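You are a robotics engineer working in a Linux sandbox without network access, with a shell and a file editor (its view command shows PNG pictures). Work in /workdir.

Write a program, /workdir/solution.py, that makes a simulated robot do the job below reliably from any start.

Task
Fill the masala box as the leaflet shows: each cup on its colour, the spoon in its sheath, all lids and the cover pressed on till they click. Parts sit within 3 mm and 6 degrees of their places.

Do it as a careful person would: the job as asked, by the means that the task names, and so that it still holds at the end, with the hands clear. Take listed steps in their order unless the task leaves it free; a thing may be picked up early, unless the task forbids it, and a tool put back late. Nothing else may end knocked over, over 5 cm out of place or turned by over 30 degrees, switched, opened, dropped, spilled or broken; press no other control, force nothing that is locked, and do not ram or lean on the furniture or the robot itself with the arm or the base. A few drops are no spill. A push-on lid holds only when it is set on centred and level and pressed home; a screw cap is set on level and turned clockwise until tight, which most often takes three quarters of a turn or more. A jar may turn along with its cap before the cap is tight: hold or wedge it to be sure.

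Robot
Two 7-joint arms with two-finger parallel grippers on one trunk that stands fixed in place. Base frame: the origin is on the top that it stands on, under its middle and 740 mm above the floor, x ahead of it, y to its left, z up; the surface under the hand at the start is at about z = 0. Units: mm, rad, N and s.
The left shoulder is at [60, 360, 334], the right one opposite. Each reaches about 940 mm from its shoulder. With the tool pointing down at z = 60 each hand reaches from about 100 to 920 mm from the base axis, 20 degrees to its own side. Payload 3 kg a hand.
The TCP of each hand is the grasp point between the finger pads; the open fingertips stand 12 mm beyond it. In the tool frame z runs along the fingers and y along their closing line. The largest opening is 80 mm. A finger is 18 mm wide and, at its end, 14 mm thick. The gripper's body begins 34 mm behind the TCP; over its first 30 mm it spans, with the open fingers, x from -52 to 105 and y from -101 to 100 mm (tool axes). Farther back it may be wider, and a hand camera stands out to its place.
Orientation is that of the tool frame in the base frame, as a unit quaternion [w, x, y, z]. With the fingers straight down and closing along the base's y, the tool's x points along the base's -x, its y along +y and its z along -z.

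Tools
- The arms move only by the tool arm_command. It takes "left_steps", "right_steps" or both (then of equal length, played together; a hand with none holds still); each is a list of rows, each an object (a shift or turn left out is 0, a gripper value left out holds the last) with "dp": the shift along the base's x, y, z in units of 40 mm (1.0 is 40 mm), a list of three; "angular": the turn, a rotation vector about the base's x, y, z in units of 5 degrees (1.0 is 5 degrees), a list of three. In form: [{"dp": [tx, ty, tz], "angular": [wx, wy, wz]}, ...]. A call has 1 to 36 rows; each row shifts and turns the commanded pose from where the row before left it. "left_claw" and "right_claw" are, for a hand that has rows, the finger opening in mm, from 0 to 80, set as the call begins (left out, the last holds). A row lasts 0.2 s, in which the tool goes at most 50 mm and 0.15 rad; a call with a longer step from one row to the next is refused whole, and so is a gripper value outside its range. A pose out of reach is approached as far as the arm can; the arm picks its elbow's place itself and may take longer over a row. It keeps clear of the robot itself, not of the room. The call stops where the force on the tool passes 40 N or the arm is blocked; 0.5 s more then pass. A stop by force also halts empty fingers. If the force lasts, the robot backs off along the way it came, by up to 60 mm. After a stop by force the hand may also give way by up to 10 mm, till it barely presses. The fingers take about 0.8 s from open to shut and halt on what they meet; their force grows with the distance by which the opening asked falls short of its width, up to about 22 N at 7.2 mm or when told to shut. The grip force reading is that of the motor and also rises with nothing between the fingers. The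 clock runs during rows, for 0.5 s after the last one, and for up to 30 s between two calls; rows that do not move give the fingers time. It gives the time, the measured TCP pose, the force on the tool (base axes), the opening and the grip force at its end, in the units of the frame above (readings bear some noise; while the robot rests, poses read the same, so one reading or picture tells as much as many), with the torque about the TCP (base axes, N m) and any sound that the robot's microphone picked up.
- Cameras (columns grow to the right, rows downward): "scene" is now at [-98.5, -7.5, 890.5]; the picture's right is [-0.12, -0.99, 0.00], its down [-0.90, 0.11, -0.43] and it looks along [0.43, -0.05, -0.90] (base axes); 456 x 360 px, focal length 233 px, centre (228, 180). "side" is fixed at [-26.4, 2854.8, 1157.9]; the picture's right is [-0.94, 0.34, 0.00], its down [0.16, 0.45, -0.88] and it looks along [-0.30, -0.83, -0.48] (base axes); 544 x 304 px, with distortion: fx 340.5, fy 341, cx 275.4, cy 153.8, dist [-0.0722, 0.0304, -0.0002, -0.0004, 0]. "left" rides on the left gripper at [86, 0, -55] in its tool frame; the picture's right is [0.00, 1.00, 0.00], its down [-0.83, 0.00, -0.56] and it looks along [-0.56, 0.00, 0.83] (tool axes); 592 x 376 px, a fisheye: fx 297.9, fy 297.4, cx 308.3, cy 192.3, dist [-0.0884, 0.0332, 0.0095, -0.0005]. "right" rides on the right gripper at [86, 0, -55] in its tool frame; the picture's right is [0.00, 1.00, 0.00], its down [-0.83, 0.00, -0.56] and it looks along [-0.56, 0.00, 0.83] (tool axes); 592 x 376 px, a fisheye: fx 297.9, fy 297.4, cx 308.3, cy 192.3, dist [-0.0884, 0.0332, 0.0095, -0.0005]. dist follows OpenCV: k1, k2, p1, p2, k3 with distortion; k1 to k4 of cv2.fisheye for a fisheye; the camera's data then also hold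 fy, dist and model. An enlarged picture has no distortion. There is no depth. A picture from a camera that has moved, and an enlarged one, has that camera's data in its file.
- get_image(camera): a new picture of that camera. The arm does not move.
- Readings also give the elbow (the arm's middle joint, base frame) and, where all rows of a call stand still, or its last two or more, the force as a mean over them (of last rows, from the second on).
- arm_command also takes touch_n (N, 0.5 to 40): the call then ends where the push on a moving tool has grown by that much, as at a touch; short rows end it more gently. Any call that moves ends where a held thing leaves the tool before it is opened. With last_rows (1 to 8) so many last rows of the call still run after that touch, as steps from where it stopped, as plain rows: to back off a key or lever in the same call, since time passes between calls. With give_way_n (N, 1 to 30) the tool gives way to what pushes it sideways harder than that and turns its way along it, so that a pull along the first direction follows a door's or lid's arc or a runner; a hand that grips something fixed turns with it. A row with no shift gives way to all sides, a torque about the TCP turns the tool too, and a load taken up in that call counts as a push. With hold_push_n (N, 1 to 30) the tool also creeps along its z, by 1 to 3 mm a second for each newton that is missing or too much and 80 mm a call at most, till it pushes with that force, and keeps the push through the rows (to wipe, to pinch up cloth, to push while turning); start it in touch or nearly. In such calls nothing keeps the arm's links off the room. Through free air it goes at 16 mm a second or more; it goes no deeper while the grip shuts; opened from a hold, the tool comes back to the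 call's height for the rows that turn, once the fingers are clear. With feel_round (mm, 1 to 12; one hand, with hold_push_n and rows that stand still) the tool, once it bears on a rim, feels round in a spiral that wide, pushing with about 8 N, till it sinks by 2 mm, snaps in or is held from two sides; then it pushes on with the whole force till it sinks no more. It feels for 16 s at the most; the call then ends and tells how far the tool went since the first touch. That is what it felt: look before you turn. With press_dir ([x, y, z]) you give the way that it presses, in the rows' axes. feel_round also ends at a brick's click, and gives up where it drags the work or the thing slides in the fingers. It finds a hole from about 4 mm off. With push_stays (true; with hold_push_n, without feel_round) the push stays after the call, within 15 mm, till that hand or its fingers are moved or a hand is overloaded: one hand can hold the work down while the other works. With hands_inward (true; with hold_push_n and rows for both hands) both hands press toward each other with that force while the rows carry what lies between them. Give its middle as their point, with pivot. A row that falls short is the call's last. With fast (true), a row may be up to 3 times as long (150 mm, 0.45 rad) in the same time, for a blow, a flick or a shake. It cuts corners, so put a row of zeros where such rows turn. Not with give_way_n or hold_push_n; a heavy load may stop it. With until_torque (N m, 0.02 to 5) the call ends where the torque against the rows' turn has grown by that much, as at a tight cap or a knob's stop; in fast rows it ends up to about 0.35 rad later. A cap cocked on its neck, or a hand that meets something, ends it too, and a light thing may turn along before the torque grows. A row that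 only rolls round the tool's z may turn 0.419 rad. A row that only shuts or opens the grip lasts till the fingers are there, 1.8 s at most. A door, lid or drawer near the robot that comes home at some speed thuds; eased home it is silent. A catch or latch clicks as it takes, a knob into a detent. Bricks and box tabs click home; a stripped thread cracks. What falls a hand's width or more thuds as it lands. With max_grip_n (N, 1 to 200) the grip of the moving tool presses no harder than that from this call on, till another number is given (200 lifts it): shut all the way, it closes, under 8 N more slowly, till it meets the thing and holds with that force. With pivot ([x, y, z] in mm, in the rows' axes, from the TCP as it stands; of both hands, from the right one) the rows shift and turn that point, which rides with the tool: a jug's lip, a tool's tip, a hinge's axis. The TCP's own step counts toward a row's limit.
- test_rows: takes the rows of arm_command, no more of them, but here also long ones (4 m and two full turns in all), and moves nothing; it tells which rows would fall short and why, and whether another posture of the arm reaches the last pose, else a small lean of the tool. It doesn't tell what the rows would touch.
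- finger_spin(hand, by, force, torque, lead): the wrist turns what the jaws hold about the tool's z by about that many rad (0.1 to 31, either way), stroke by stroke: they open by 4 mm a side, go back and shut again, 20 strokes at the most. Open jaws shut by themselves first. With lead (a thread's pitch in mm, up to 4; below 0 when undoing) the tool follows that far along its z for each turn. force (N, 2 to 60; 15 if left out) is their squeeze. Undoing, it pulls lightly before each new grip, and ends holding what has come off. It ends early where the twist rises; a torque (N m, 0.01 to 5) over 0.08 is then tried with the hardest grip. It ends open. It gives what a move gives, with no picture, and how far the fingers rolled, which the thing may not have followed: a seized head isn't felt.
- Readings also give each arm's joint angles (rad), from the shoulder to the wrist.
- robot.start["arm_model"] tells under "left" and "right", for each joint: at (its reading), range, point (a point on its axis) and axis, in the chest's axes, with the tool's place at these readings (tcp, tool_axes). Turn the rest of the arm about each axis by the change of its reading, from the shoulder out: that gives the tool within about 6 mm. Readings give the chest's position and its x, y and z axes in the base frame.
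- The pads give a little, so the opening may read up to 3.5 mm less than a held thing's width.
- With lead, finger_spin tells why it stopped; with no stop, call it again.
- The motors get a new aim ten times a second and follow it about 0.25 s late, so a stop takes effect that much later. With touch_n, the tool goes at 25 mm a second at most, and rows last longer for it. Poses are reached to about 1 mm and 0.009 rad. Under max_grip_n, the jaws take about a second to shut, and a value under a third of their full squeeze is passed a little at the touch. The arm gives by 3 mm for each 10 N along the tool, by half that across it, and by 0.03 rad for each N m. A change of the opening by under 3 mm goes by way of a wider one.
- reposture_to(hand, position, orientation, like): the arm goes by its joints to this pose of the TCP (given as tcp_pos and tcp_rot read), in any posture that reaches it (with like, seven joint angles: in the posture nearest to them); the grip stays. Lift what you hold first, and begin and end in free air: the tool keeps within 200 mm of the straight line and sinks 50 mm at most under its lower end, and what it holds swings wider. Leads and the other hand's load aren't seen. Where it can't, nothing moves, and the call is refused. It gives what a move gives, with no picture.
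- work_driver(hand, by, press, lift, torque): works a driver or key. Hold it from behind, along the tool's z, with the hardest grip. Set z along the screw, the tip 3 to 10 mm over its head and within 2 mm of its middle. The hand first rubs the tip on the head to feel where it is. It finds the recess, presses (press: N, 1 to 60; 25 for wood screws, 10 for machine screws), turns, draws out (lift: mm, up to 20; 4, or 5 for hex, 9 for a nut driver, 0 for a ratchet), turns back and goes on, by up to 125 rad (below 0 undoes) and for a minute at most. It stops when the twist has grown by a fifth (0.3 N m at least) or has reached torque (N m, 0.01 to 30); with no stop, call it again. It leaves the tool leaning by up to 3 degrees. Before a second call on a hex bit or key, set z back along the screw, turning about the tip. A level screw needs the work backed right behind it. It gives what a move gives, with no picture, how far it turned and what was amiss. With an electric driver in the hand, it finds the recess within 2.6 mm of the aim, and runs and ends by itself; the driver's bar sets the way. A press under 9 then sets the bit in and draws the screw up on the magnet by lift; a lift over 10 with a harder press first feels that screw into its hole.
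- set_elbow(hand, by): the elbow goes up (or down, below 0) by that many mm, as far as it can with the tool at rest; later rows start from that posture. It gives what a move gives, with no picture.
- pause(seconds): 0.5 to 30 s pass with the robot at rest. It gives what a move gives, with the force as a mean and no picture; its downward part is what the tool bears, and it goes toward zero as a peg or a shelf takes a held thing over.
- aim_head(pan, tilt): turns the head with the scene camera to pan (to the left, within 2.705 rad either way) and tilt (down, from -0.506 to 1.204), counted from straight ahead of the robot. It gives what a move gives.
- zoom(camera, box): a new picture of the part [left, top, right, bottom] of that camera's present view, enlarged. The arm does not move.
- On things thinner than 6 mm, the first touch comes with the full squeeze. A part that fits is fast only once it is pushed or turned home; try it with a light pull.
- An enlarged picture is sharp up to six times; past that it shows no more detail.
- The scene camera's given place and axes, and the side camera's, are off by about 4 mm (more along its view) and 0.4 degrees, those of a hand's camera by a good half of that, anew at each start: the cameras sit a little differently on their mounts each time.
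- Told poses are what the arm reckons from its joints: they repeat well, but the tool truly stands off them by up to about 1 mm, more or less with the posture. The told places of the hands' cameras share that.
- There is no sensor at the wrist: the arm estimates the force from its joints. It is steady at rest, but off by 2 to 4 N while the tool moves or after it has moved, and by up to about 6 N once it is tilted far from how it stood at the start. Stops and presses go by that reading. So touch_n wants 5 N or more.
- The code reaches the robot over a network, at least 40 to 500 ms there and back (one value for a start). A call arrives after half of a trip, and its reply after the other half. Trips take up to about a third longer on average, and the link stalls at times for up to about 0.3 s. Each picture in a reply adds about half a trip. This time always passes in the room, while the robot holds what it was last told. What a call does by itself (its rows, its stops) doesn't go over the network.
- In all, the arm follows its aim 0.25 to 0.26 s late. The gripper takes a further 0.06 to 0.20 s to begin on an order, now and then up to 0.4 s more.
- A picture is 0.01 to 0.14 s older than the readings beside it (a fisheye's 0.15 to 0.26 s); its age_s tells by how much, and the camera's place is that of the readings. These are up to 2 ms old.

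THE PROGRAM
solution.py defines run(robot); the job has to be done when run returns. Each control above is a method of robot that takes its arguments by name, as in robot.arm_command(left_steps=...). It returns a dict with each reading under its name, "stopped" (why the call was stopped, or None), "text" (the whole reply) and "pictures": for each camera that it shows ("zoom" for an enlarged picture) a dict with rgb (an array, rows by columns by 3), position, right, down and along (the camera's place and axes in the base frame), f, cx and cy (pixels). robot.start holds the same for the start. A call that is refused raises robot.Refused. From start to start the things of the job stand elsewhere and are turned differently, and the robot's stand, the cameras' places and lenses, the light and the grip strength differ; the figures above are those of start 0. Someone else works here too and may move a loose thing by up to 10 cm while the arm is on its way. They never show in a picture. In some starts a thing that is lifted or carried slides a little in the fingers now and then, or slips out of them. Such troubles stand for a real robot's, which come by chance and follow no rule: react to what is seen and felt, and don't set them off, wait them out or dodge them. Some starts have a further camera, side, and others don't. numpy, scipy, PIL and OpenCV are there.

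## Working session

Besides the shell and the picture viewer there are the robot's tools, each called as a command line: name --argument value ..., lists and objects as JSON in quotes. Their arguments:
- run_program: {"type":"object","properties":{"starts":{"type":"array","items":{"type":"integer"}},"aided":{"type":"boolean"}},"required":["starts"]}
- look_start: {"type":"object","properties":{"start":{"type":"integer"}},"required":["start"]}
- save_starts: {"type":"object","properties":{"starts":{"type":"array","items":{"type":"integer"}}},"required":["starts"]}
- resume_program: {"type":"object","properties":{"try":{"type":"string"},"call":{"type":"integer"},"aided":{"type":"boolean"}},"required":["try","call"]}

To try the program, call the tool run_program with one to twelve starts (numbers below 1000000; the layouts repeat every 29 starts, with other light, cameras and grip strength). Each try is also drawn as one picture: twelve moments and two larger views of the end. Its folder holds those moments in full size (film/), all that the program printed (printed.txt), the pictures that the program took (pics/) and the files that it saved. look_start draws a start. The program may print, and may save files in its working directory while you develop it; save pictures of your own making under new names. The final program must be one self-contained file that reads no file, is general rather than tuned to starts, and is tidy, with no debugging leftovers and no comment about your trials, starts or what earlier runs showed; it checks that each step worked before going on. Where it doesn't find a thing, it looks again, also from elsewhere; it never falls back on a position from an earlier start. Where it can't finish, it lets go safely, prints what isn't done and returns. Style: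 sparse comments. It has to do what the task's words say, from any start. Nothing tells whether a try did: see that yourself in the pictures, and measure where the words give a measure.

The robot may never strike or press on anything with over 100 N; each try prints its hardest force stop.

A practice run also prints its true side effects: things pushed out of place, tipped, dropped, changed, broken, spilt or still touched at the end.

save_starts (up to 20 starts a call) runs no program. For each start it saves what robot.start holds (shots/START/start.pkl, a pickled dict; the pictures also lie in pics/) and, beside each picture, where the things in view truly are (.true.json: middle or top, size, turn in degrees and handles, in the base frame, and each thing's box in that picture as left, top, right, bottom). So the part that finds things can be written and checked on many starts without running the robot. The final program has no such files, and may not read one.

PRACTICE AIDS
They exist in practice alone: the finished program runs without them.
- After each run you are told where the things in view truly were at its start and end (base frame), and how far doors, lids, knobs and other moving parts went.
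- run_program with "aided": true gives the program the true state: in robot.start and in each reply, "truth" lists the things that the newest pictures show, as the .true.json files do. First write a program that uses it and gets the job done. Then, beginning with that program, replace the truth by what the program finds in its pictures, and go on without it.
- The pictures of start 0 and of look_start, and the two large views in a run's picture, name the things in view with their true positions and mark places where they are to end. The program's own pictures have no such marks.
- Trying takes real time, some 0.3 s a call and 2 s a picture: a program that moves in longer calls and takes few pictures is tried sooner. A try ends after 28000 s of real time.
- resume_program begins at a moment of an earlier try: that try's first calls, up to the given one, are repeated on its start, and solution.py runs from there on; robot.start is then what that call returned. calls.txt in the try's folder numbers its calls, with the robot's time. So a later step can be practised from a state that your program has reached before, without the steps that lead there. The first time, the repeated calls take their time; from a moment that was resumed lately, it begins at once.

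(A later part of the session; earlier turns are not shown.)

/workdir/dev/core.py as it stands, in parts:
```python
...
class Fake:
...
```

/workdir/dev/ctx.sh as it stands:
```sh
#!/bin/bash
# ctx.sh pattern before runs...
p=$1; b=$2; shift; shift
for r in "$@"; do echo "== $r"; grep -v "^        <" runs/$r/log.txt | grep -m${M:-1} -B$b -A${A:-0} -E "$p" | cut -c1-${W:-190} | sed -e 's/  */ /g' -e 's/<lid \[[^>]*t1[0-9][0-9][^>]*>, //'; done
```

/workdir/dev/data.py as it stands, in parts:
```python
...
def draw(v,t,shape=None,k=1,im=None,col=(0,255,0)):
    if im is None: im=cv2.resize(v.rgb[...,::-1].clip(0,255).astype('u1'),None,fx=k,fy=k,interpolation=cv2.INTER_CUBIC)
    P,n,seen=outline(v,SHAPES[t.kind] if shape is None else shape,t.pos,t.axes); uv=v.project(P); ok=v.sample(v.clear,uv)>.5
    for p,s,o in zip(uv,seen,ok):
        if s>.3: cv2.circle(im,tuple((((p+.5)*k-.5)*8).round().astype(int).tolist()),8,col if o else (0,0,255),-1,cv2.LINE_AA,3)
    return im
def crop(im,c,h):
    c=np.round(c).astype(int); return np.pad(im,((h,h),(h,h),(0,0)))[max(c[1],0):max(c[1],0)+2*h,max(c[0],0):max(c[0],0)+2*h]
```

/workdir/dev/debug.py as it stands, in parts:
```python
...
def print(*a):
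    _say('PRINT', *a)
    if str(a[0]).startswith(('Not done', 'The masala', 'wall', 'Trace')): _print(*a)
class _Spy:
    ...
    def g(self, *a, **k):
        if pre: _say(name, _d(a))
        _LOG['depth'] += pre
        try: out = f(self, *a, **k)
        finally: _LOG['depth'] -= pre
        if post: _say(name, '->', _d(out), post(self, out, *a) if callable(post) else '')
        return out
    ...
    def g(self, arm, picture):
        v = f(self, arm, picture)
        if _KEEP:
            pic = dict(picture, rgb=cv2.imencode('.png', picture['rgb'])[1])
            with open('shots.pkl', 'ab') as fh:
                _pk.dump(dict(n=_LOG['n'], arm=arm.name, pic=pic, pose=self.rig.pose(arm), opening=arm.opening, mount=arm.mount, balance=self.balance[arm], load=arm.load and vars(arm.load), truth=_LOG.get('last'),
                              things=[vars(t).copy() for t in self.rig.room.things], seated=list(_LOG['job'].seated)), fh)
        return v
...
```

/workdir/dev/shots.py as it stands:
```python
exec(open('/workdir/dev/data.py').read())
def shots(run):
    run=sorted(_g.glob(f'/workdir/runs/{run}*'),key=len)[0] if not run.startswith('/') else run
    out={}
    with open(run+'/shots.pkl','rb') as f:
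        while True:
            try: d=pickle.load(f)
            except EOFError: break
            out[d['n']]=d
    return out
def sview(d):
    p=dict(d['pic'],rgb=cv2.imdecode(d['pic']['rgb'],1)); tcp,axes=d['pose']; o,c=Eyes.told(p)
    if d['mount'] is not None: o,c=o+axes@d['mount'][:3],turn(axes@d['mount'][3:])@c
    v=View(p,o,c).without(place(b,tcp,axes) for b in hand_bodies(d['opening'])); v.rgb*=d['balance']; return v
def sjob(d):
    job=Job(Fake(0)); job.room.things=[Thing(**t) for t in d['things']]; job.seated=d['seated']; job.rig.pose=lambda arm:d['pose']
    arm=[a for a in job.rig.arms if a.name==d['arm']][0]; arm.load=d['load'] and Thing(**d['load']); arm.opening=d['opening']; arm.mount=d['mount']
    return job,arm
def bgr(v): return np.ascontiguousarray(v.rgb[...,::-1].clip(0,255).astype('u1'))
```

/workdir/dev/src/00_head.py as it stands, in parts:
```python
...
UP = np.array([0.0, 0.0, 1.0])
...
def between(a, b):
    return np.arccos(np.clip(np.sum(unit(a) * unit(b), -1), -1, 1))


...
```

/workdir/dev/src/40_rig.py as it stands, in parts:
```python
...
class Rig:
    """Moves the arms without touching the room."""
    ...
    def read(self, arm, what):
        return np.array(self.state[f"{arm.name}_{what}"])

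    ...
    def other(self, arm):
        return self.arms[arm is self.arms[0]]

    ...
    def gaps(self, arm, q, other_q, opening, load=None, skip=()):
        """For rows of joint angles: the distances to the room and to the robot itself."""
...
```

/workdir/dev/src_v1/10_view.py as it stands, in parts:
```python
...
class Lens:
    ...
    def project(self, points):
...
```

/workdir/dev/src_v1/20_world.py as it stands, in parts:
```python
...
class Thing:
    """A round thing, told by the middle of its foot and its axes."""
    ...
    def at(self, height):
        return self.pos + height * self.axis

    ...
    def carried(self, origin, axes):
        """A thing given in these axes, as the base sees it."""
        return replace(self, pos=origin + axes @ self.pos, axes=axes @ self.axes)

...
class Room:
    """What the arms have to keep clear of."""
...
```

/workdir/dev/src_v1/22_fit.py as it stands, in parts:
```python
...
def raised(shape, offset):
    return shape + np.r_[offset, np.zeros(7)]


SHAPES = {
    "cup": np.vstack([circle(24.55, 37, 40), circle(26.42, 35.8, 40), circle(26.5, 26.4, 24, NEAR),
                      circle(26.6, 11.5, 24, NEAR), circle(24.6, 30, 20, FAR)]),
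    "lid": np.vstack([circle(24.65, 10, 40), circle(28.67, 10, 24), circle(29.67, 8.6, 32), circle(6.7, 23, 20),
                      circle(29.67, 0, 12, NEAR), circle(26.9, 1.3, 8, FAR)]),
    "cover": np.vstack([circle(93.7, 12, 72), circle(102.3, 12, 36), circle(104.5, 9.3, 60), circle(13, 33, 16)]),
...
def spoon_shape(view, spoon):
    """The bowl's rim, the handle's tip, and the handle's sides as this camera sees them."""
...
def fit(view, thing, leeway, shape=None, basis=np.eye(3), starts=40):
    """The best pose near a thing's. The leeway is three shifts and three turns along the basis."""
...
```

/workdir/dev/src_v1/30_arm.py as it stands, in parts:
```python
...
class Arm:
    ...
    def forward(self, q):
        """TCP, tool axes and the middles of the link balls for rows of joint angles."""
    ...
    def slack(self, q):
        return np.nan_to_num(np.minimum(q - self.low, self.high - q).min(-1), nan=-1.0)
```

```bash
cd /workdir; grep -E "PRINT|SLIP|REFUSED|UNREACHED|sits -> False" runs/016_start*/log.txt | grep -v "wall \|Not done\|is filled" | sed -e 's/runs.016_//' -e 's/.log.txt//' -e 's/  */ /g' | cut -c1-200
```

```text
start1:[290 391] sits -> False <capped turmeric [ 387.1 -212.5 1.2] t1.0 s0.73> off [-0.7 0.1 -3. ] err [ 0.3 0.3 -3.3] tilt 0 box err [0.6 0.3 0.2] tilt 0 yaw -11.0
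start1:[290 391] PRINT turmeric cup capped and seated: the capped does not sit in its place
start1:[300 407] PRINT turmeric cup capped and seated: the capped is not where it was seen
start1:[421 573] PRINT turmeric cup capped and seated: the turmeric cup is not to be seen
start1:[539 742] PRINT turmeric cup capped and seated: the turmeric cup is not to be seen
start14:[272 361] UNREACHED left way [157.9 179.7 26. ] lean 15 yaw 30 [-0.14, 0.08, 0.72, 2.78, -2.72, -0.45, -2.43]
start14:[281 371] REFUSED left reposture_to was refused: it found no way there; nothing moved [0.43, 0.09, 0.18, 2.75, -2.71, -0.48, -2.58] [0.68, 0.2, 0.28, 2.46, -1.38, 0.23, -1.14] [174.1 186.5 117
start14:[302 406] sits -> False <capped turmeric [ 384.6 -335.4 1.9] t1.3 s0.76> off [ 1.7 -0.3 -2.9] err [ 0.2 0.7 -2.6] tilt 0 box err [-0.3 0.6 0.8] tilt 0 yaw 6.0
start14:[302 406] PRINT turmeric cup capped and seated: the capped does not sit in its place
start14:[311 413] PRINT turmeric cup capped and seated: the capped is not where it was seen
start14:[431 576] PRINT turmeric cup capped and seated: the turmeric cup is not to be seen
start14:[554 742] PRINT turmeric cup capped and seated: the turmeric cup is not to be seen
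start2:[174 226] sits -> False <capped salt [ 362.5 -269.7 1.2] t2.3 s0.70> off [-0.7 1. -3.1] err [-0.1 0.6 -3.3] tilt 0 box err [0.2 0.2 0.2] tilt 0 yaw -1.0
start2:[174 226] PRINT salt cup capped and seated: the capped does not sit in its place
start2:[182 234] PRINT salt cup capped and seated: the capped is not where it was seen
start2:[318 424] PRINT salt cup capped and seated: the salt cup is not to be seen
start2:[465 621] PRINT salt cup capped and seated: the salt cup is not to be seen
start27:[380 661] PRINT coriander cup capped and seated: there is no place to put the lid down
start27:[381 664] PRINT coriander cup capped and seated: there is no place to put the lid down
start27:[381 664] PRINT coriander cup capped and seated: there is no place to put the lid down
start27:[381 664] PRINT coriander cup capped and seated: there is no place to put the lid down
start27:[381 664] PRINT coriander cup capped and seated: there is no place to put the lid down
start27:[381 664] PRINT coriander cup capped and seated: there is no place to put the lid down
start27:[381 664] PRINT coriander cup capped and seated: there is no place to put the lid down
start27:[381 664] PRINT while clearing the hands: there is no place to put the lid down
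start3:[250 446] REFUSED right reposture_to was refused: it found no way there; nothing moved [-0.87, 0.08, 0.09, 2.76, -1.74, -0.18, -2.32] [0.11, 0.1, 0.24, 2.71, -0.81, 0.11, -2.13] [ 388.2 -510.5 
start3:[280 506] REFUSED left reposture_to was refused: it found no way there; nothing moved [1.09, -0.52, -0.73, 2.71, -0.48, 1.0, 0.41] [1.19, -1.19, -1.59, 2.89, -1.03, 1.5, 0.8] [395.4 236.6 237.9
start3:[281 508] REFUSED left reposture_to was refused: it found no way there; nothing moved [1.09, -0.79, -1.12, 2.81, -0.7, 1.2, 0.55] [1.19, -1.19, -1.59, 2.89, -1.03, 1.5, 0.8] [346.2 339.2 190.1]
start3:[282 509] REFUSED left reposture_to was refused: it found no way there; nothing moved [1.11, -0.91, -1.32, 2.86, -0.82, 1.3, 0.63] [1.19, -1.19, -1.59, 2.89, -1.03, 1.5, 0.8] [305.6 357.9 152.6
start3:[282 509] REFUSED left reposture_to was refused: it found no way there; nothing moved [1.11, -0.91, -1.32, 2.86, -0.82, 1.3, 0.63] [1.26, -1.34, -1.6, 2.88, -1.12, 1.66, 0.77] [305.6 357.9 152.
start3:[283 512] REFUSED left reposture_to was refused: it found no way there; nothing moved [1.17, -1.04, -1.44, 2.88, -0.93, 1.41, 0.66] [1.26, -1.34, -1.6, 2.88, -1.12, 1.66, 0.77] [280.1 355.3 134
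start3:[284 513] REFUSED left reposture_to was refused: it found no way there; nothing moved [1.2, -1.1, -1.5, 2.89, -0.98, 1.46, 0.68] [1.26, -1.34, -1.6, 2.88, -1.12, 1.66, 0.77] [268.6 351.9 124.5]
start3:[284 513] REFUSED left reposture_to was refused: it found no way there; nothing moved [1.2, -1.1, -1.5, 2.89, -0.98, 1.46, 0.68] [1.01, -1.32, -1.65, 2.9, -1.06, 1.53, 1.02] [268.6 351.9 124.5]
start3:[284 513] REFUSED left reposture_to was refused: it found no way there; nothing moved [1.2, -1.1, -1.5, 2.89, -0.98, 1.46, 0.68] [1.11, -1.21, -1.57, 2.89, -1.02, 1.5, 0.85] [268.6 351.9 124.5]
start3:[285 515] REFUSED left reposture_to was refused: it found no way there; nothing moved [1.15, -1.06, -1.51, 2.9, -0.96, 1.41, 0.73] [1.11, -1.21, -1.57, 2.89, -1.02, 1.5, 0.85] [265.1 356.1 120.
start3:[285 515] PRINT turmeric cup capped and seated: reposture_to was refused: it found no way there; nothing moved
start3:[291 529] REFUSED left reposture_to was refused: it found no way there; nothing moved [1.14, -0.44, -0.75, 2.6, -0.48, 1.03, 0.09] [1.19, -1.19, -1.59, 2.89, -1.03, 1.5, 0.8] [427.6 231.2 256.7
start3:[292 531] REFUSED left reposture_to was refused: it found no way there; nothing moved [1.12, -0.76, -1.13, 2.75, -0.71, 1.22, 0.4] [1.19, -1.19, -1.59, 2.89, -1.03, 1.5, 0.8] [363.5 350. 196.3]
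start3:[293 533] REFUSED left reposture_to was refused: it found no way there; nothing moved [1.13, -0.9, -1.33, 2.83, -0.82, 1.31, 0.56] [1.19, -1.19, -1.59, 2.89, -1.03, 1.5, 0.8] [313.3 365.7 153.6
start3:[293 533] REFUSED left reposture_to was refused: it found no way there; nothing moved [1.13, -0.9, -1.33, 2.83, -0.82, 1.31, 0.56] [1.26, -1.34, -1.6, 2.88, -1.12, 1.66, 0.77] [313.3 365.7 153.
start3:[294 535] REFUSED left reposture_to was refused: it found no way there; nothing moved [1.18, -1.03, -1.44, 2.86, -0.92, 1.42, 0.62] [1.26, -1.34, -1.6, 2.88, -1.12, 1.66, 0.77] [284. 360.5 134.
start3:[295 537] REFUSED left reposture_to was refused: it found no way there; nothing moved [1.21, -1.09, -1.5, 2.88, -0.98, 1.47, 0.66] [1.26, -1.34, -1.6, 2.88, -1.12, 1.66, 0.77] [269.8 354.3 123.
start3:[295 537] REFUSED left reposture_to was refused: it found no way there; nothing moved [1.21, -1.09, -1.5, 2.88, -0.98, 1.47, 0.66] [1.01, -1.32, -1.65, 2.9, -1.06, 1.53, 1.02] [269.8 354.3 123.
start3:[295 537] REFUSED left reposture_to was refused: it found no way there; nothing moved [1.21, -1.09, -1.5, 2.88, -0.98, 1.47, 0.66] [1.11, -1.21, -1.57, 2.89, -1.02, 1.5, 0.84] [269.8 354.3 123.
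start3:[296 539] REFUSED left reposture_to was refused: it found no way there; nothing moved [1.15, -1.06, -1.51, 2.89, -0.96, 1.42, 0.71] [1.11, -1.21, -1.57, 2.89, -1.02, 1.5, 0.84] [266.7 358.7 120
start3:[296 539] PRINT turmeric cup capped and seated: reposture_to was refused: it found no way there; nothing moved
start3:[353 632] UNREACHED left way [220.8 344.8 26.9] lean 30 yaw -20 [-1.68, 1.3, 1.51, 2.81, -1.1, 1.72, 0.74]
start3:[353 632] REFUSED left reposture_to was refused: it found no way there; nothing moved [-1.68, 1.3, 1.51, 2.81, -1.1, 1.72, 0.74] [-1.75, 1.31, 1.57, 2.89, -1.14, 1.69, 0.76] [262.1 333.3 107.1]
start3:[353 632] REFUSED left reposture_to was refused: it found no way there; nothing moved [-1.68, 1.3, 1.51, 2.81, -1.1, 1.72, 0.74] [-1.71, 1.3, 1.54, 2.85, -1.12, 1.7, 0.75] [262.1 333.3 107.1] [
start3:[353 632] REFUSED left reposture_to was refused: it found no way there; nothing moved [-1.68, 1.3, 1.51, 2.81, -1.1, 1.72, 0.74] [-1.7, 1.3, 1.53, 2.83, -1.11, 1.71, 0.74] [262.1 333.3 107.1] [
start3:[353 632] PRINT turmeric cup capped and seated: reposture_to was refused: it found no way there; nothing moved
start5:[175 260] SLIP right reposture_to [390.9 243.9 131.9]
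start5:[175 260] PRINT chilli cup capped and seated: the lid slipped out of the right hand
start5:[348 516] REFUSED left reposture_to was refused: it found no way there; nothing moved [1.08, 0.27, 0.03, 2.26, -0.01, 0.61, 0.07] [0.97, 0.57, 0.34, 1.88, 0.1, 0.8, 1.2] [ 302.7 -122.2 140.8] [
start5:[349 519] REFUSED left reposture_to was refused: it found no way there; nothing moved [1.02, 0.42, 0.19, 2.07, 0.04, 0.71, 0.64] [0.97, 0.57, 0.34, 1.88, 0.1, 0.8, 1.2] [ 255.7 -186.2 125.9] [ 
start5:[350 520] REFUSED left reposture_to was refused: it found no way there; nothing moved [0.99, 0.5, 0.27, 1.98, 0.06, 0.75, 0.93] [0.97, 0.57, 0.34, 1.88, 0.1, 0.8, 1.2] [ 228.8 -216.7 120.3] [ 2
start6:[164 271] sits -> False <capped salt [ 373.1 -246.9 1.1] t2.2 s0.55> off [ 1.2 -1.2 -2.7] err [ 1.5 -1.5 -3.4] tilt 0 box err [-0.1 -0.7 -0.2] tilt 0 yaw -4.0
start6:[164 271] PRINT salt cup capped and seated: the capped does not sit in its place
start6:[350 612] REFUSED left reposture_to was refused: it found no way there; nothing moved [1.15, 0.48, -0.0, 1.93, 0.0, 0.74, 0.1] [0.84, 0.81, 0.53, 1.75, 0.66, 0.21, 1.12] [ 317.4 -208.9 140.2] [
start6:[351 615] REFUSED left reposture_to was refused: it found no way there; nothing moved [1.0, 0.64, 0.26, 1.84, 0.32, 0.48, 0.61] [0.84, 0.81, 0.53, 1.75, 0.66, 0.21, 1.12] [ 264.6 -293.7 113.5] 
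start6:[351 615] REFUSED left reposture_to was refused: it found no way there; nothing moved [1.0, 0.64, 0.26, 1.84, 0.32, 0.48, 0.61] [0.92, 0.72, 0.4, 1.8, 0.49, 0.34, 0.86] [ 264.6 -293.7 113.5] [ 
start6:[379 660] sits -> False <capped fenugreek [ 313.6 -273.6 0.8] t1.9 s0.63> off [-1.3 -0.5 -3.8] err [-0.8 0.3 -3.7] tilt 0 box err [ 0.4 -0. 0.6] tilt 0 yaw -4.0
start6:[379 660] PRINT fenugreek cup capped and seated: the capped does not sit in its place
start6:[387 670] PRINT fenugreek cup capped and seated: the capped is not where it was seen
start6:[502 875] PRINT fenugreek cup capped and seated: the fenugreek cup is not to be seen
start6:[622 1094] PRINT fenugreek cup capped and seated: the fenugreek cup is not to be seen
start8:[120 151] PRINT salt cup capped and seated: the left arm cannot get there
start8:[195 284] REFUSED left reposture_to was refused: it found no way there; nothing moved [-0.54, -0.74, 0.0, 2.26, 0.0, 1.62, -0.53] [0.04, 0.08, 0.0, 2.63, 0.0, 0.42, -1.19] [330.5 519.9 519.9] [
start9:[145 211] sits -> False <capped salt [ 382.2 -122.8 0.9] t2.2 s0.69> off [-0. 1.2 -3.4] err [ 1.1 1.5 -3.6] tilt 0 box err [0.2 1. 0.3] tilt 0 yaw -3.0
start9:[145 211] PRINT salt cup capped and seated: the capped does not sit in its place
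start9:[155 226] PRINT salt cup capped and seated: the capped is not where it was seen
start9:[286 401] PRINT salt cup capped and seated: the salt cup is not to be seen
start9:[419 579] PRINT salt cup capped and seated: the salt cup is not to be seen
```

```bash
cd /workdir; grep -v "^        <" runs/016_start27/log.txt | tail -42 | head -26 | cut -c1-200;  dev/ctx.sh "cannot get there" 14 016_start8; A=28 dev/ctx.sh "SLIP" 8 016_start5
```

```text
[355 608]     measure -> <box [ 326.1 -190.3   -0.1] t0.0 y-3.2 s0.90>  err [ 0.1  0.7 -0.1] tilt 0 yaw -3.0
[358 616]     lower -> 0.4 way [ 267.9 -219.6   59.8] lean 15 yaw 27 off [ 0.8 -0.6  0.4] F [-2.9  1.6  7.3]
[359 618]     grip -> 23.4 
[362 623]   sits -> True <capped fenugreek [ 269.1 -219.3    2.2] t1.2 s0.71> off [ 0.2 -0.4 -1.9] err [-0.5  0.6 -2.3] tilt 0 box err [0.  1.  0.1] tilt 0 yaw -3.0
[362 623] fill (coriander)
[368 636]   inspect -> None right <cup coriander [120.4 150.9   0.4] t0.0 s0.69> err [ 0.4 -1.1 -0.1] tilt 0
[368 636]   choose -> (None, None, None) 
[368 636]   shift ((<lid [ 163.6 -459.9    8. ] t24.4 s0.79>))
[368 636]     choose -> (right, <lid [-23.6   0.    8.6] t110.0 s0.00>, <lid [ 163.6 -459.9    8. ] t24.4 s0.79>) pitch 70
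[368 636]     pick (right, <lid [-23.6   0.    8.6] t110.0 s0.00>, <lid [ 163.6 -459.9    8. ] t24.4 s0.79>)
[369 642]       grip -> 29.6 
[375 651]       measure -> <lid [ 161.7 -459.7   11.1] t23.6 s0.71>  err [-0.1 -0.4 -0.9] tilt 24
[378 657]       lower -> 0.3 way [ 151.7 -459.2   34.1] lean 50 yaw -16 off [-0.2  0.8  0.2] F [ 0.2  1.  -2. ]
[379 659]       grip -> 12.5 
[380 661]     put_down (right)
[380 661] PRINT coriander cup capped and seated: there is no place to put the lid down
[380 661] clear_hands ()
[381 664]   put_down (right)
[381 664] PRINT coriander cup capped and seated: there is no place to put the lid down
[381 664] clear_hands ()
[381 664]   put_down (right)
[381 664] PRINT coriander cup capped and seated: there is no place to put the lid down
[381 664] clear_hands ()
[381 664]   put_down (right)
[381 664] PRINT coriander cup capped and seated: there is no place to put the lid down
[381 664] clear_hands ()
== 016_start8
[ 94 120] grip -> 16.1 
[ 95 122] set_in (left, B<box [ 390.8 -174.2 0. ] t0.0 y-5.7 s0.76>)
[ 99 126] measure_load -> None [ 7.8 1.2 52.2] ax [-13.6 -2. ] s0.84 err [ 0.3 -0.1 -0.5] tilt 5 yaw -7.0
[ 99 126] measure -> <box [ 390.4 -175.4 -0.4] t0.0 y-5.8 s0.65> err [-0.6 -0.4 -0.4] tilt 0 yaw -6.0
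[102 131] lower -> 0.0 way [ 471.1 -183. 56.2] lean 14 yaw -5 off [-0.3 -0.4 0. ] F [0.7 0.1 2.6]
[103 133] grip -> 26.0 
[106 136] sits -> True <spoon [ 475.5 -184.1 3.6] t0.3 y-6.0 s0.84> off [-1.2 -0.1 0.1] err [-0.6 0.1 -0.4] tilt 0 yaw -7.0 box err [ 0.3 -0.3 -0.5] tilt 0 yaw -6.0
[106 136] fill (salt)
[109 139] inspect -> None left <cup salt [494.5 1.6 9.7] t21.4 s0.70> err [-1.4 -0.1 0.9] tilt 21
[109 139] choose -> (left, <lid [ 440.8 -343.5 11.7] t0.0 s0.72>) pitch 0
[109 139] pick (left, <lid [ 440.8 -343.5 11.7] t0.0 s0.72>)
[110 142] grip -> 29.8 
[114 147] measure -> None 
[114 147] search (left, <lid [ 440.8 -343.5 11.7] t0.0 s0.72>)
[120 151] PRINT salt cup capped and seated: the left arm cannot get there
== 016_start5
[164 244] pick (right, <lid [398.1 243. 11.5] t0.0 s0.60>)
[165 248] grip -> 29.9 
[169 250] measure -> <lid [398.7 243.1 11.5] t0.0 s0.70> err [ 0.7 0.1 -0.5] tilt 0
[172 256] lower -> -0.5 way [398.7 243.1 36. ] lean 0 yaw 50 off [-0. -0.9 -0.5] F [-2.2 0.3 -0.4]
[173 257] grip -> 12.5 
[174 259] ! arm_command ['heard: thud']
[174 259] press_on (right, B<cup chilli [253.2 214.7 12.5] t0.0 s0.77>, 12)
[175 260] ! reposture_to stopped (right hand): the held thing left the tool; the commanded pose is now the measured one []
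[175 260] SLIP right reposture_to [390.9 243.9 131.9]
[175 260] PRINT chilli cup capped and seated: the lid slipped out of the right hand
[175 260] clear_hands ()
[176 261] grip -> 25.9 
[177 263] survey ()
[240 335] survey -> None 
[240 335] fill (chilli)
[243 342] inspect -> None right <cup chilli [253.5 214.6 12.4] t0.0 s0.78> err [ 0.5 -0.4 -0.1] tilt 0
[243 342] choose -> (right, <lid [397. 243.9 11.5] t0.0 s0.67>) pitch 0
[243 342] pick (right, <lid [397. 243.9 11.5] t0.0 s0.67>)
[244 346] grip -> 30.1 
[248 349] measure -> <lid [399. 244.3 11.5] t0.0 s0.72> err [ 1. 0.3 -0.5] tilt 0
[251 354] lower -> -0.3 way [399. 244.3 36. ] lean 0 yaw 50 off [-0. 0.3 -0.3] F [-0.8 -0.9 -2.4]
[252 355] grip -> 12.6 
[253 358] press_on (right, B<cup chilli [253.5 214.6 12.4] t0.0 s0.78>, 12)
[257 361] measure_load -> None [ 0.9 -0.7 23.3] ax [0.7 0.2] s0.61 err [0.1 0.3 0.9] tilt 0
[257 361] measure -> <cup chilli [253.4 214.6 12.4] t0.0 s0.87> err [ 0.4 -0.4 -0.1] tilt 0
[260 366] ! arm_command stopped in row 11 (right hand): TOUCH; the com ['heard: snap']
[260 366] lower -> 0.5 way [252.6 215.6 65.7] lean 1 yaw 100 off [0.6 0.1 0.5] F [-2. -0.6 0.8]
[261 368] set_in (right, B<box [ 407.1 -167.7 -0.7] t0.0 y-9.3 s0.78>)
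[265 372] measure_load -> None [ 0.5 -1. 53.5] ax [-0.5 0.3] s0.65 err [ 0.7 -0.2 -0.2] tilt 1
[265 372] measure -> <box [ 408.2 -167.3 -0.1] t0.0 y-9.5 s0.85> err [ 0.2 -0.3 -0.1] tilt 0 yaw -9.0
[268 380] lower -> 0.6 way [ 467.9 -144.1 57.4] lean 1 yaw 21 off [ 1.1 -0.2 0.6] F [ 0.1 -0.8 0. ]
[269 381] grip -> 22.7 
[272 385] sits -> True <capped chilli [ 468.5 -143.9 2.4] t0.6 s0.65> off [ 0.6 0.8 -1.4] err [ 0.7 0.1 -2.1] tilt 0 box err [-0. -0.2 -0.1] tilt 0 yaw -9.0
[272 385] fill (pepper)
[275 388] inspect -> None right <cup pepper [483.6 110.7 12.5] t0.0 s0.76> err [ 0.6 -0.3 -0. ] tilt 0
[275 388] choose -> (left, <lid [179.6 -48.6 -0.5] t0.0 s0.74>) pitch 15
[275 388] pick (left, <lid [179.6 -48.6 -0.5] t0.0 s0.74>)
```

```bash
cd /workdir; cat > dev/t32.py <<'E'
exec(open('/workdir/dev/core.py').read())
import re
rig=Rig(Fake(0),Room()); seen=set()
for f in sorted(_g.glob('/workdir/runs/01[6-9]*/log.txt')):
    for l in open(f):
        if 'REFUSED' in l:
            arm=rig.arms['right' in l.split('reposture')[0]]
            a,b=[np.array(eval(x)) for x in re.findall(r'\[[-\d., ]*,[-\d., ]*\]',l)[:2]]
            q=np.linspace(a,b,9); room,own=rig.gaps(arm,q,rig.other(arm).rest,30)
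            print(f[14:26],l[:9],arm.name,'own',own.round(0),'slack %.2f'%arm.slack(b), 'dq %.1f'%np.abs(a-b).max(), arm.forward(b)[0][0].round(0))
print(rig.arms[0].low,rig.arms[0].high)
E
python dev/t32.py
```

```text
016_start14/ [281 371] left own [ 41.  83.  89.  91.  85.  93. 120. 125. 128.] slack 0.58 dq 1.4 [312. -80. 138.]
016_start3/l [250 446] right own [ 92.  92.  94.  96.  99. 103. 108. 114. 120.] slack 0.33 dq 1.0 [ 446. -164.  117.]
016_start3/l [280 506] left own [156. 138. 122. 108.  97.  88.  81.  78.  73.] slack 0.15 dq 0.9 [258. 350. 112.]
016_start3/l [281 508] left own [98. 92. 88. 84. 81. 79. 78. 78. 73.] slack 0.15 dq 0.5 [258. 350. 112.]
016_start3/l [282 509] left own [81. 79. 78. 77. 77. 77. 77. 77. 73.] slack 0.15 dq 0.3 [258. 350. 112.]
016_start3/l [282 509] left own [81. 78. 77. 75. 74. 74. 75. 74. 71.] slack 0.16 dq 0.4 [258. 344. 113.]
016_start3/l [283 512] left own [75. 75. 74. 74. 74. 75. 74. 72. 71.] slack 0.16 dq 0.3 [258. 344. 113.]
016_start3/l [284 513] left own [75. 75. 75. 75. 74. 73. 72. 71. 71.] slack 0.16 dq 0.2 [258. 344. 113.]
016_start3/l [284 513] left own [75. 75. 75. 75. 72. 71. 69. 68. 67.] slack 0.14 dq 0.3 [255. 362. 111.]
016_start3/l [284 513] left own [75. 75. 75. 75. 75. 75. 75. 75. 74.] slack 0.15 dq 0.2 [263. 360. 118.]
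016_start3/l [285 515] left own [76. 76. 76. 75. 75. 75. 75. 75. 74.] slack 0.15 dq 0.1 [263. 360. 118.]
016_start3/l [291 529] left own [185. 163. 143. 125. 109.  97.  88.  82.  73.] slack 0.15 dq 0.8 [258. 350. 112.]
016_start3/l [292 531] left own [112. 104.  98.  92.  88.  84.  81.  79.  73.] slack 0.15 dq 0.5 [258. 350. 112.]
016_start3/l [293 533] left own [87. 85. 83. 81. 80. 79. 79. 78. 73.] slack 0.15 dq 0.3 [258. 350. 112.]
016_start3/l [293 533] left own [87. 84. 81. 79. 77. 76. 76. 75. 71.] slack 0.16 dq 0.4 [258. 344. 113.]
016_start3/l [294 535] left own [78. 77. 76. 76. 75. 76. 75. 73. 71.] slack 0.16 dq 0.3 [258. 344. 113.]
016_start3/l [295 537] left own [76. 75. 75. 75. 75. 74. 73. 72. 71.] slack 0.16 dq 0.2 [258. 344. 113.]
016_start3/l [295 537] left own [76. 76. 76. 76. 74. 71. 70. 68. 67.] slack 0.14 dq 0.4 [255. 362. 111.]
016_start3/l [295 537] left own [76. 76. 76. 76. 76. 76. 76. 76. 74.] slack 0.15 dq 0.2 [263. 360. 118.]
016_start3/l [296 539] left own [77. 77. 77. 76. 76. 76. 76. 75. 74.] slack 0.15 dq 0.1 [263. 360. 118.]
016_start3/l [353 632] left own [84. 82. 80. 78. 75. 73. 71. 69. 67.] slack 0.15 dq 0.1 [254. 330. 114.]
016_start3/l [353 632] left own [84. 83. 82. 81. 80. 79. 78. 77. 76.] slack 0.19 dq 0.0 [259. 332. 110.]
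016_start3/l [353 632] left own [84. 83. 83. 83. 82. 82. 81. 81. 80.] slack 0.21 dq 0.0 [261. 335. 109.]
016_start5/l [348 516] left own [88. 82. 77. 73. 69. 66. 63. 58. 38.] slack 0.88 dq 1.1 [ 204. -245.  119.]
016_start5/l [349 519] left own [69. 68. 66. 65. 64. 62. 58. 52. 38.] slack 0.88 dq 0.6 [ 204. -245.  119.]
016_start5/l [350 520] left own [64. 64. 62. 60. 58. 55. 52. 45. 38.] slack 0.88 dq 0.3 [ 204. -245.  119.]
016_start6/l [350 612] left own [51. 50. 51. 53. 56. 55. 45. 43. 47.] slack 0.79 dq 1.0 [ 253. -351.  110.]
016_start6/l [351 615] left own [56. 58. 55. 47. 44. 44. 42. 43. 47.] slack 0.79 dq 0.5 [ 253. -351.  110.]
016_start6/l [351 615] left own [56. 57. 58. 59. 53. 49. 46. 43. 41.] slack 0.92 dq 0.2 [ 250. -327.  112.]
016_start8/l [195 284] left own [112. 132. 150. 167. 182. 195. 198. 188. 179.] slack 0.41 dq 1.2 [493. 343. 122.]
[-2.86 -1.73 -2.86  0.1  -2.86 -0.58 -3.65] [2.86 1.73 2.86 3.04 2.86 3.12 2.08]
```

```bash
cd /workdir; cat > dev/t33.py <<'E'
exec(open('/workdir/dev/shots.py').read())
for run in ('014_start4','014_start22'):
    S=shots(run); ks=sorted(S); print(run,ks[-5:],len(ks))
S=shots('014_start4'); ims=[]
for n in sorted(S):
    d=S[n]
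    if n>407 and d['truth']:
        T=[t for t in d['truth'] if t['name']=='coriander cup']
        if T:
            v=sview(d); c=np.array(T[0]['centre']); a=np.degrees(between(v.origin-c,UP))
            if a<35 and len(ims)<4: print(n,T[0],a); ims.append(cv2.resize(crop(bgr(v),v.project(c),110),(500,500),interpolation=cv2.INTER_CUBIC))
S=shots('016_start9'); d=S[145]; v=sview(d); box=[Thing(**t) for t in d['things'] if t['kind']=='box'][0]
t=Thing('capped',box.pos+[0,0,4]); 
for z in (0,):
    f=fit(v,t,[5,5,.01,.01,.01,0],raised(SHAPES['lid'][:-20],30*UP)); print(f.pos,f.score); g=fit(v,t,[5,5,5,.12,.12,0],raised(SHAPES['lid'][:-20],30*UP)); print(g.pos,g.score)
    ims+=[crop(draw(v,x,raised(SHAPES['lid'][:-20],30*UP),k=3),3*v.project(t.at(40)),250) for x in (f,g)]
while len(ims)%3: ims.append(ims[0]*0)
cv2.imwrite('dev/a.png',np.vstack([np.hstack(ims[i:i+3]) for i in range(0,len(ims),3)]))
E
python dev/t33.py
```

```text
014_start4 [880, 883, 886, 889, 892] 224
014_start22 [578, 581, 586, 595, 601] 121
424 {'name': 'coriander cup', 'centre': [344.0, -150.0, 32.0], 'size': [53.0, 53.0, 37.0], 'yaw': -37.0, 'tilt': 84, 'foot_top_z': [-2.0, 66.0]} 26.59216506591978
427 {'name': 'coriander cup', 'centre': [344.0, -150.0, 32.0], 'size': [53.0, 53.0, 37.0], 'yaw': -37.0, 'tilt': 84, 'foot_top_z': [-2.0, 66.0]} 16.348320933434472
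460 {'name': 'coriander cup', 'centre': [344.0, -150.0, 32.0], 'size': [53.0, 53.0, 37.0], 'yaw': -37.0, 'tilt': 84, 'foot_top_z': [-2.0, 66.0]} 21.385703412872378
463 {'name': 'coriander cup', 'centre': [344.0, -150.0, 32.0], 'size': [53.0, 53.0, 37.0], 'yaw': -37.0, 'tilt': 84, 'foot_top_z': [-2.0, 66.0]} 22.011556168878453
[ 381.21 -124.54    4.26] 0.5893718898614113
[ 382.58 -122.91    1.03] 0.6542263859898915
```

View /workdir/dev/a.png

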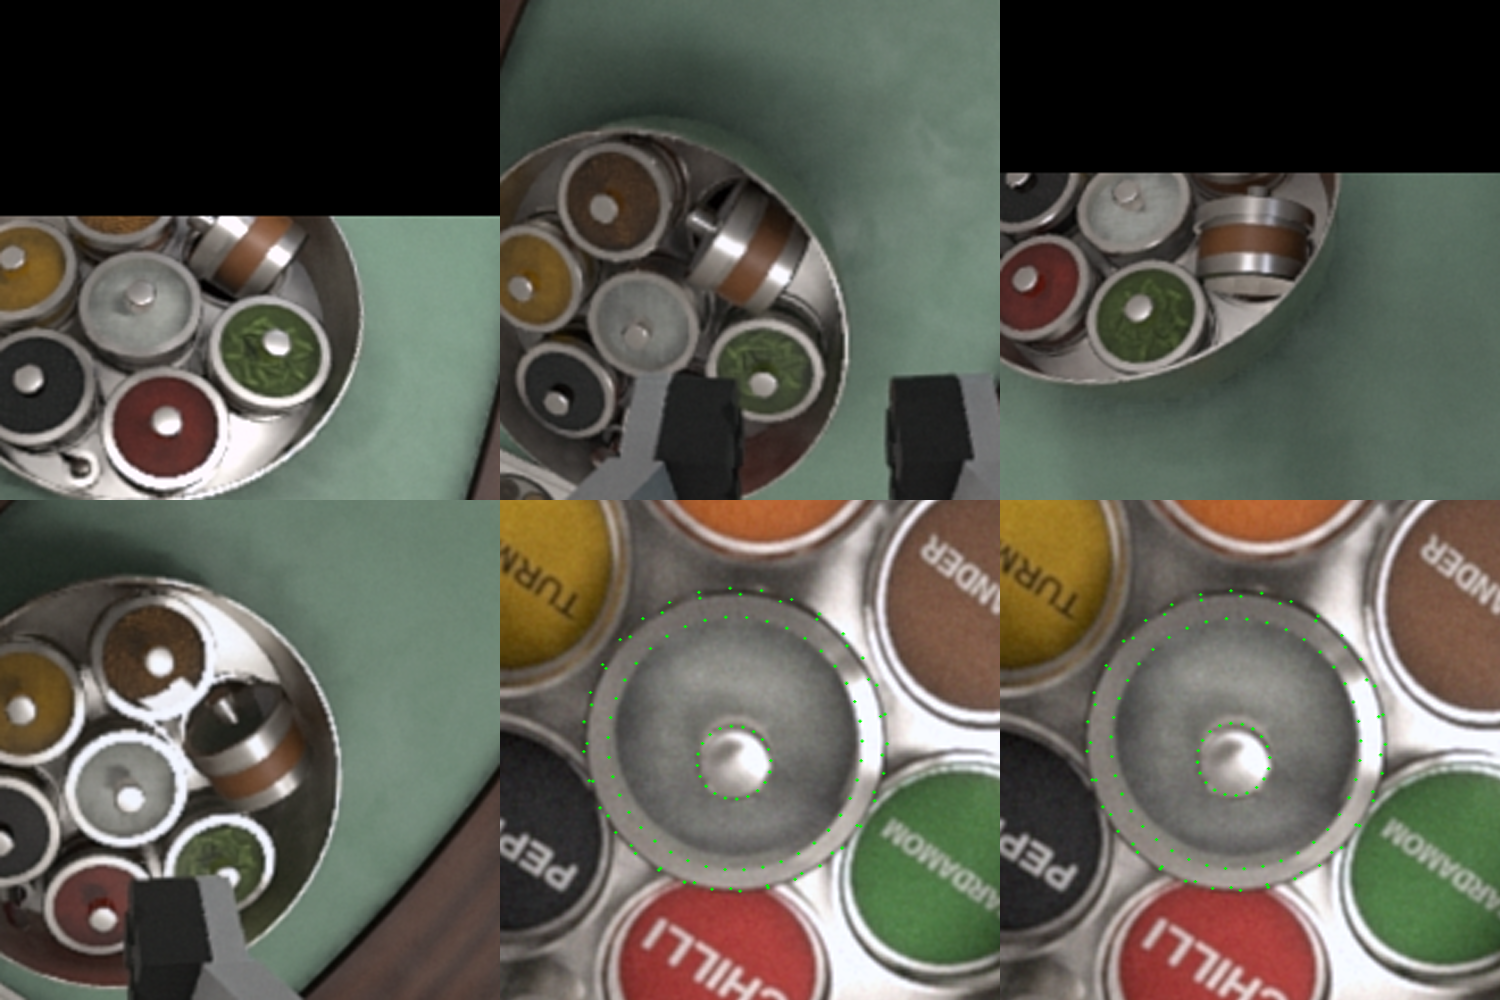

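```bash
cd /workdir; cp -r dev/src dev/src_v2; cat dev/t27.py; cat > dev/t34.py <<'E'
exec(open('/workdir/dev/shots.py').read())
ims=[]
for run in ('016_start8','016_start5','016_start10'):
    S=shots(run)
    for n in sorted(S):
        d=S[n]
        if d['load'] and d['load']['kind']=='spoon':
            v=sview(d); t=Thing(**d['load']).carried(*d['pose']); t=fit(v,t,[3,2,1.5,.05,.1,.05],spoon_shape(v,t),d['pose'][1])
            ims.append(crop(draw(v,t,spoon_shape(v,t),k=2),2*v.project(t.at(25)),250)); 
            S0=[k for k in S if k<n][-1]; d=S[S0]; v=sview(d); t=[Thing(**t) for t in d['things'] if t['kind']=='spoon'][0]
            ims.append(crop(bgr(v),v.project(t.at(30)),250)); break
cv2.imwrite('dev/a.png',np.vstack([np.hstack(ims[0::2]),np.hstack(ims[1::2])]))
E
python dev/t34.py
```

```text
exec(open('/workdir/dev/shots.py').read())
import re
rows=[]
for run in sorted(_g.glob('/workdir/runs/014_*')):
    S=shots(run); log=open(run+'/log.txt').read().split('\n')
    for i,l in enumerate(log):
        if 'measure_load' in l and 'measure -> <box' in log[i+1] and 'err' in l:
            n=int(l[1:].split()[0]); d=S[n]
            if d['load']['kind']!='capped': continue
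            g=lambda l:np.array(l.split('err [')[1].split(']')[0].split(),float)
            e=(g(l)-g(log[i+1]))@d['pose'][1]; lo=[x for x in log[i+2:i+5] if 'lower ->' in x]
            if not lo: continue
            short=float(lo[0].split('->')[1].split()[0]); ax=np.array(l.split('ax [')[1].split(']')[0].split(),float)
            rows.append((ax[0],short,*e,*(g(l)@d['pose'][1]),n,int(run.split('start')[1])))
R=np.array(rows)
for name,m in (('p0',R[:,0]<7),('p15',(R[:,0]>7)&(R[:,0]<22)),('p30',R[:,0]>22)):
    print(name,m.sum(),'hits',(R[m,1]>2.5).sum(),'mean',R[m,2:8].mean(0),'sd',R[m,2:8].std(0),'short',R[m&(R[:,1]<2.5),1].mean())
print(R[R[:,1]>2.5])
```

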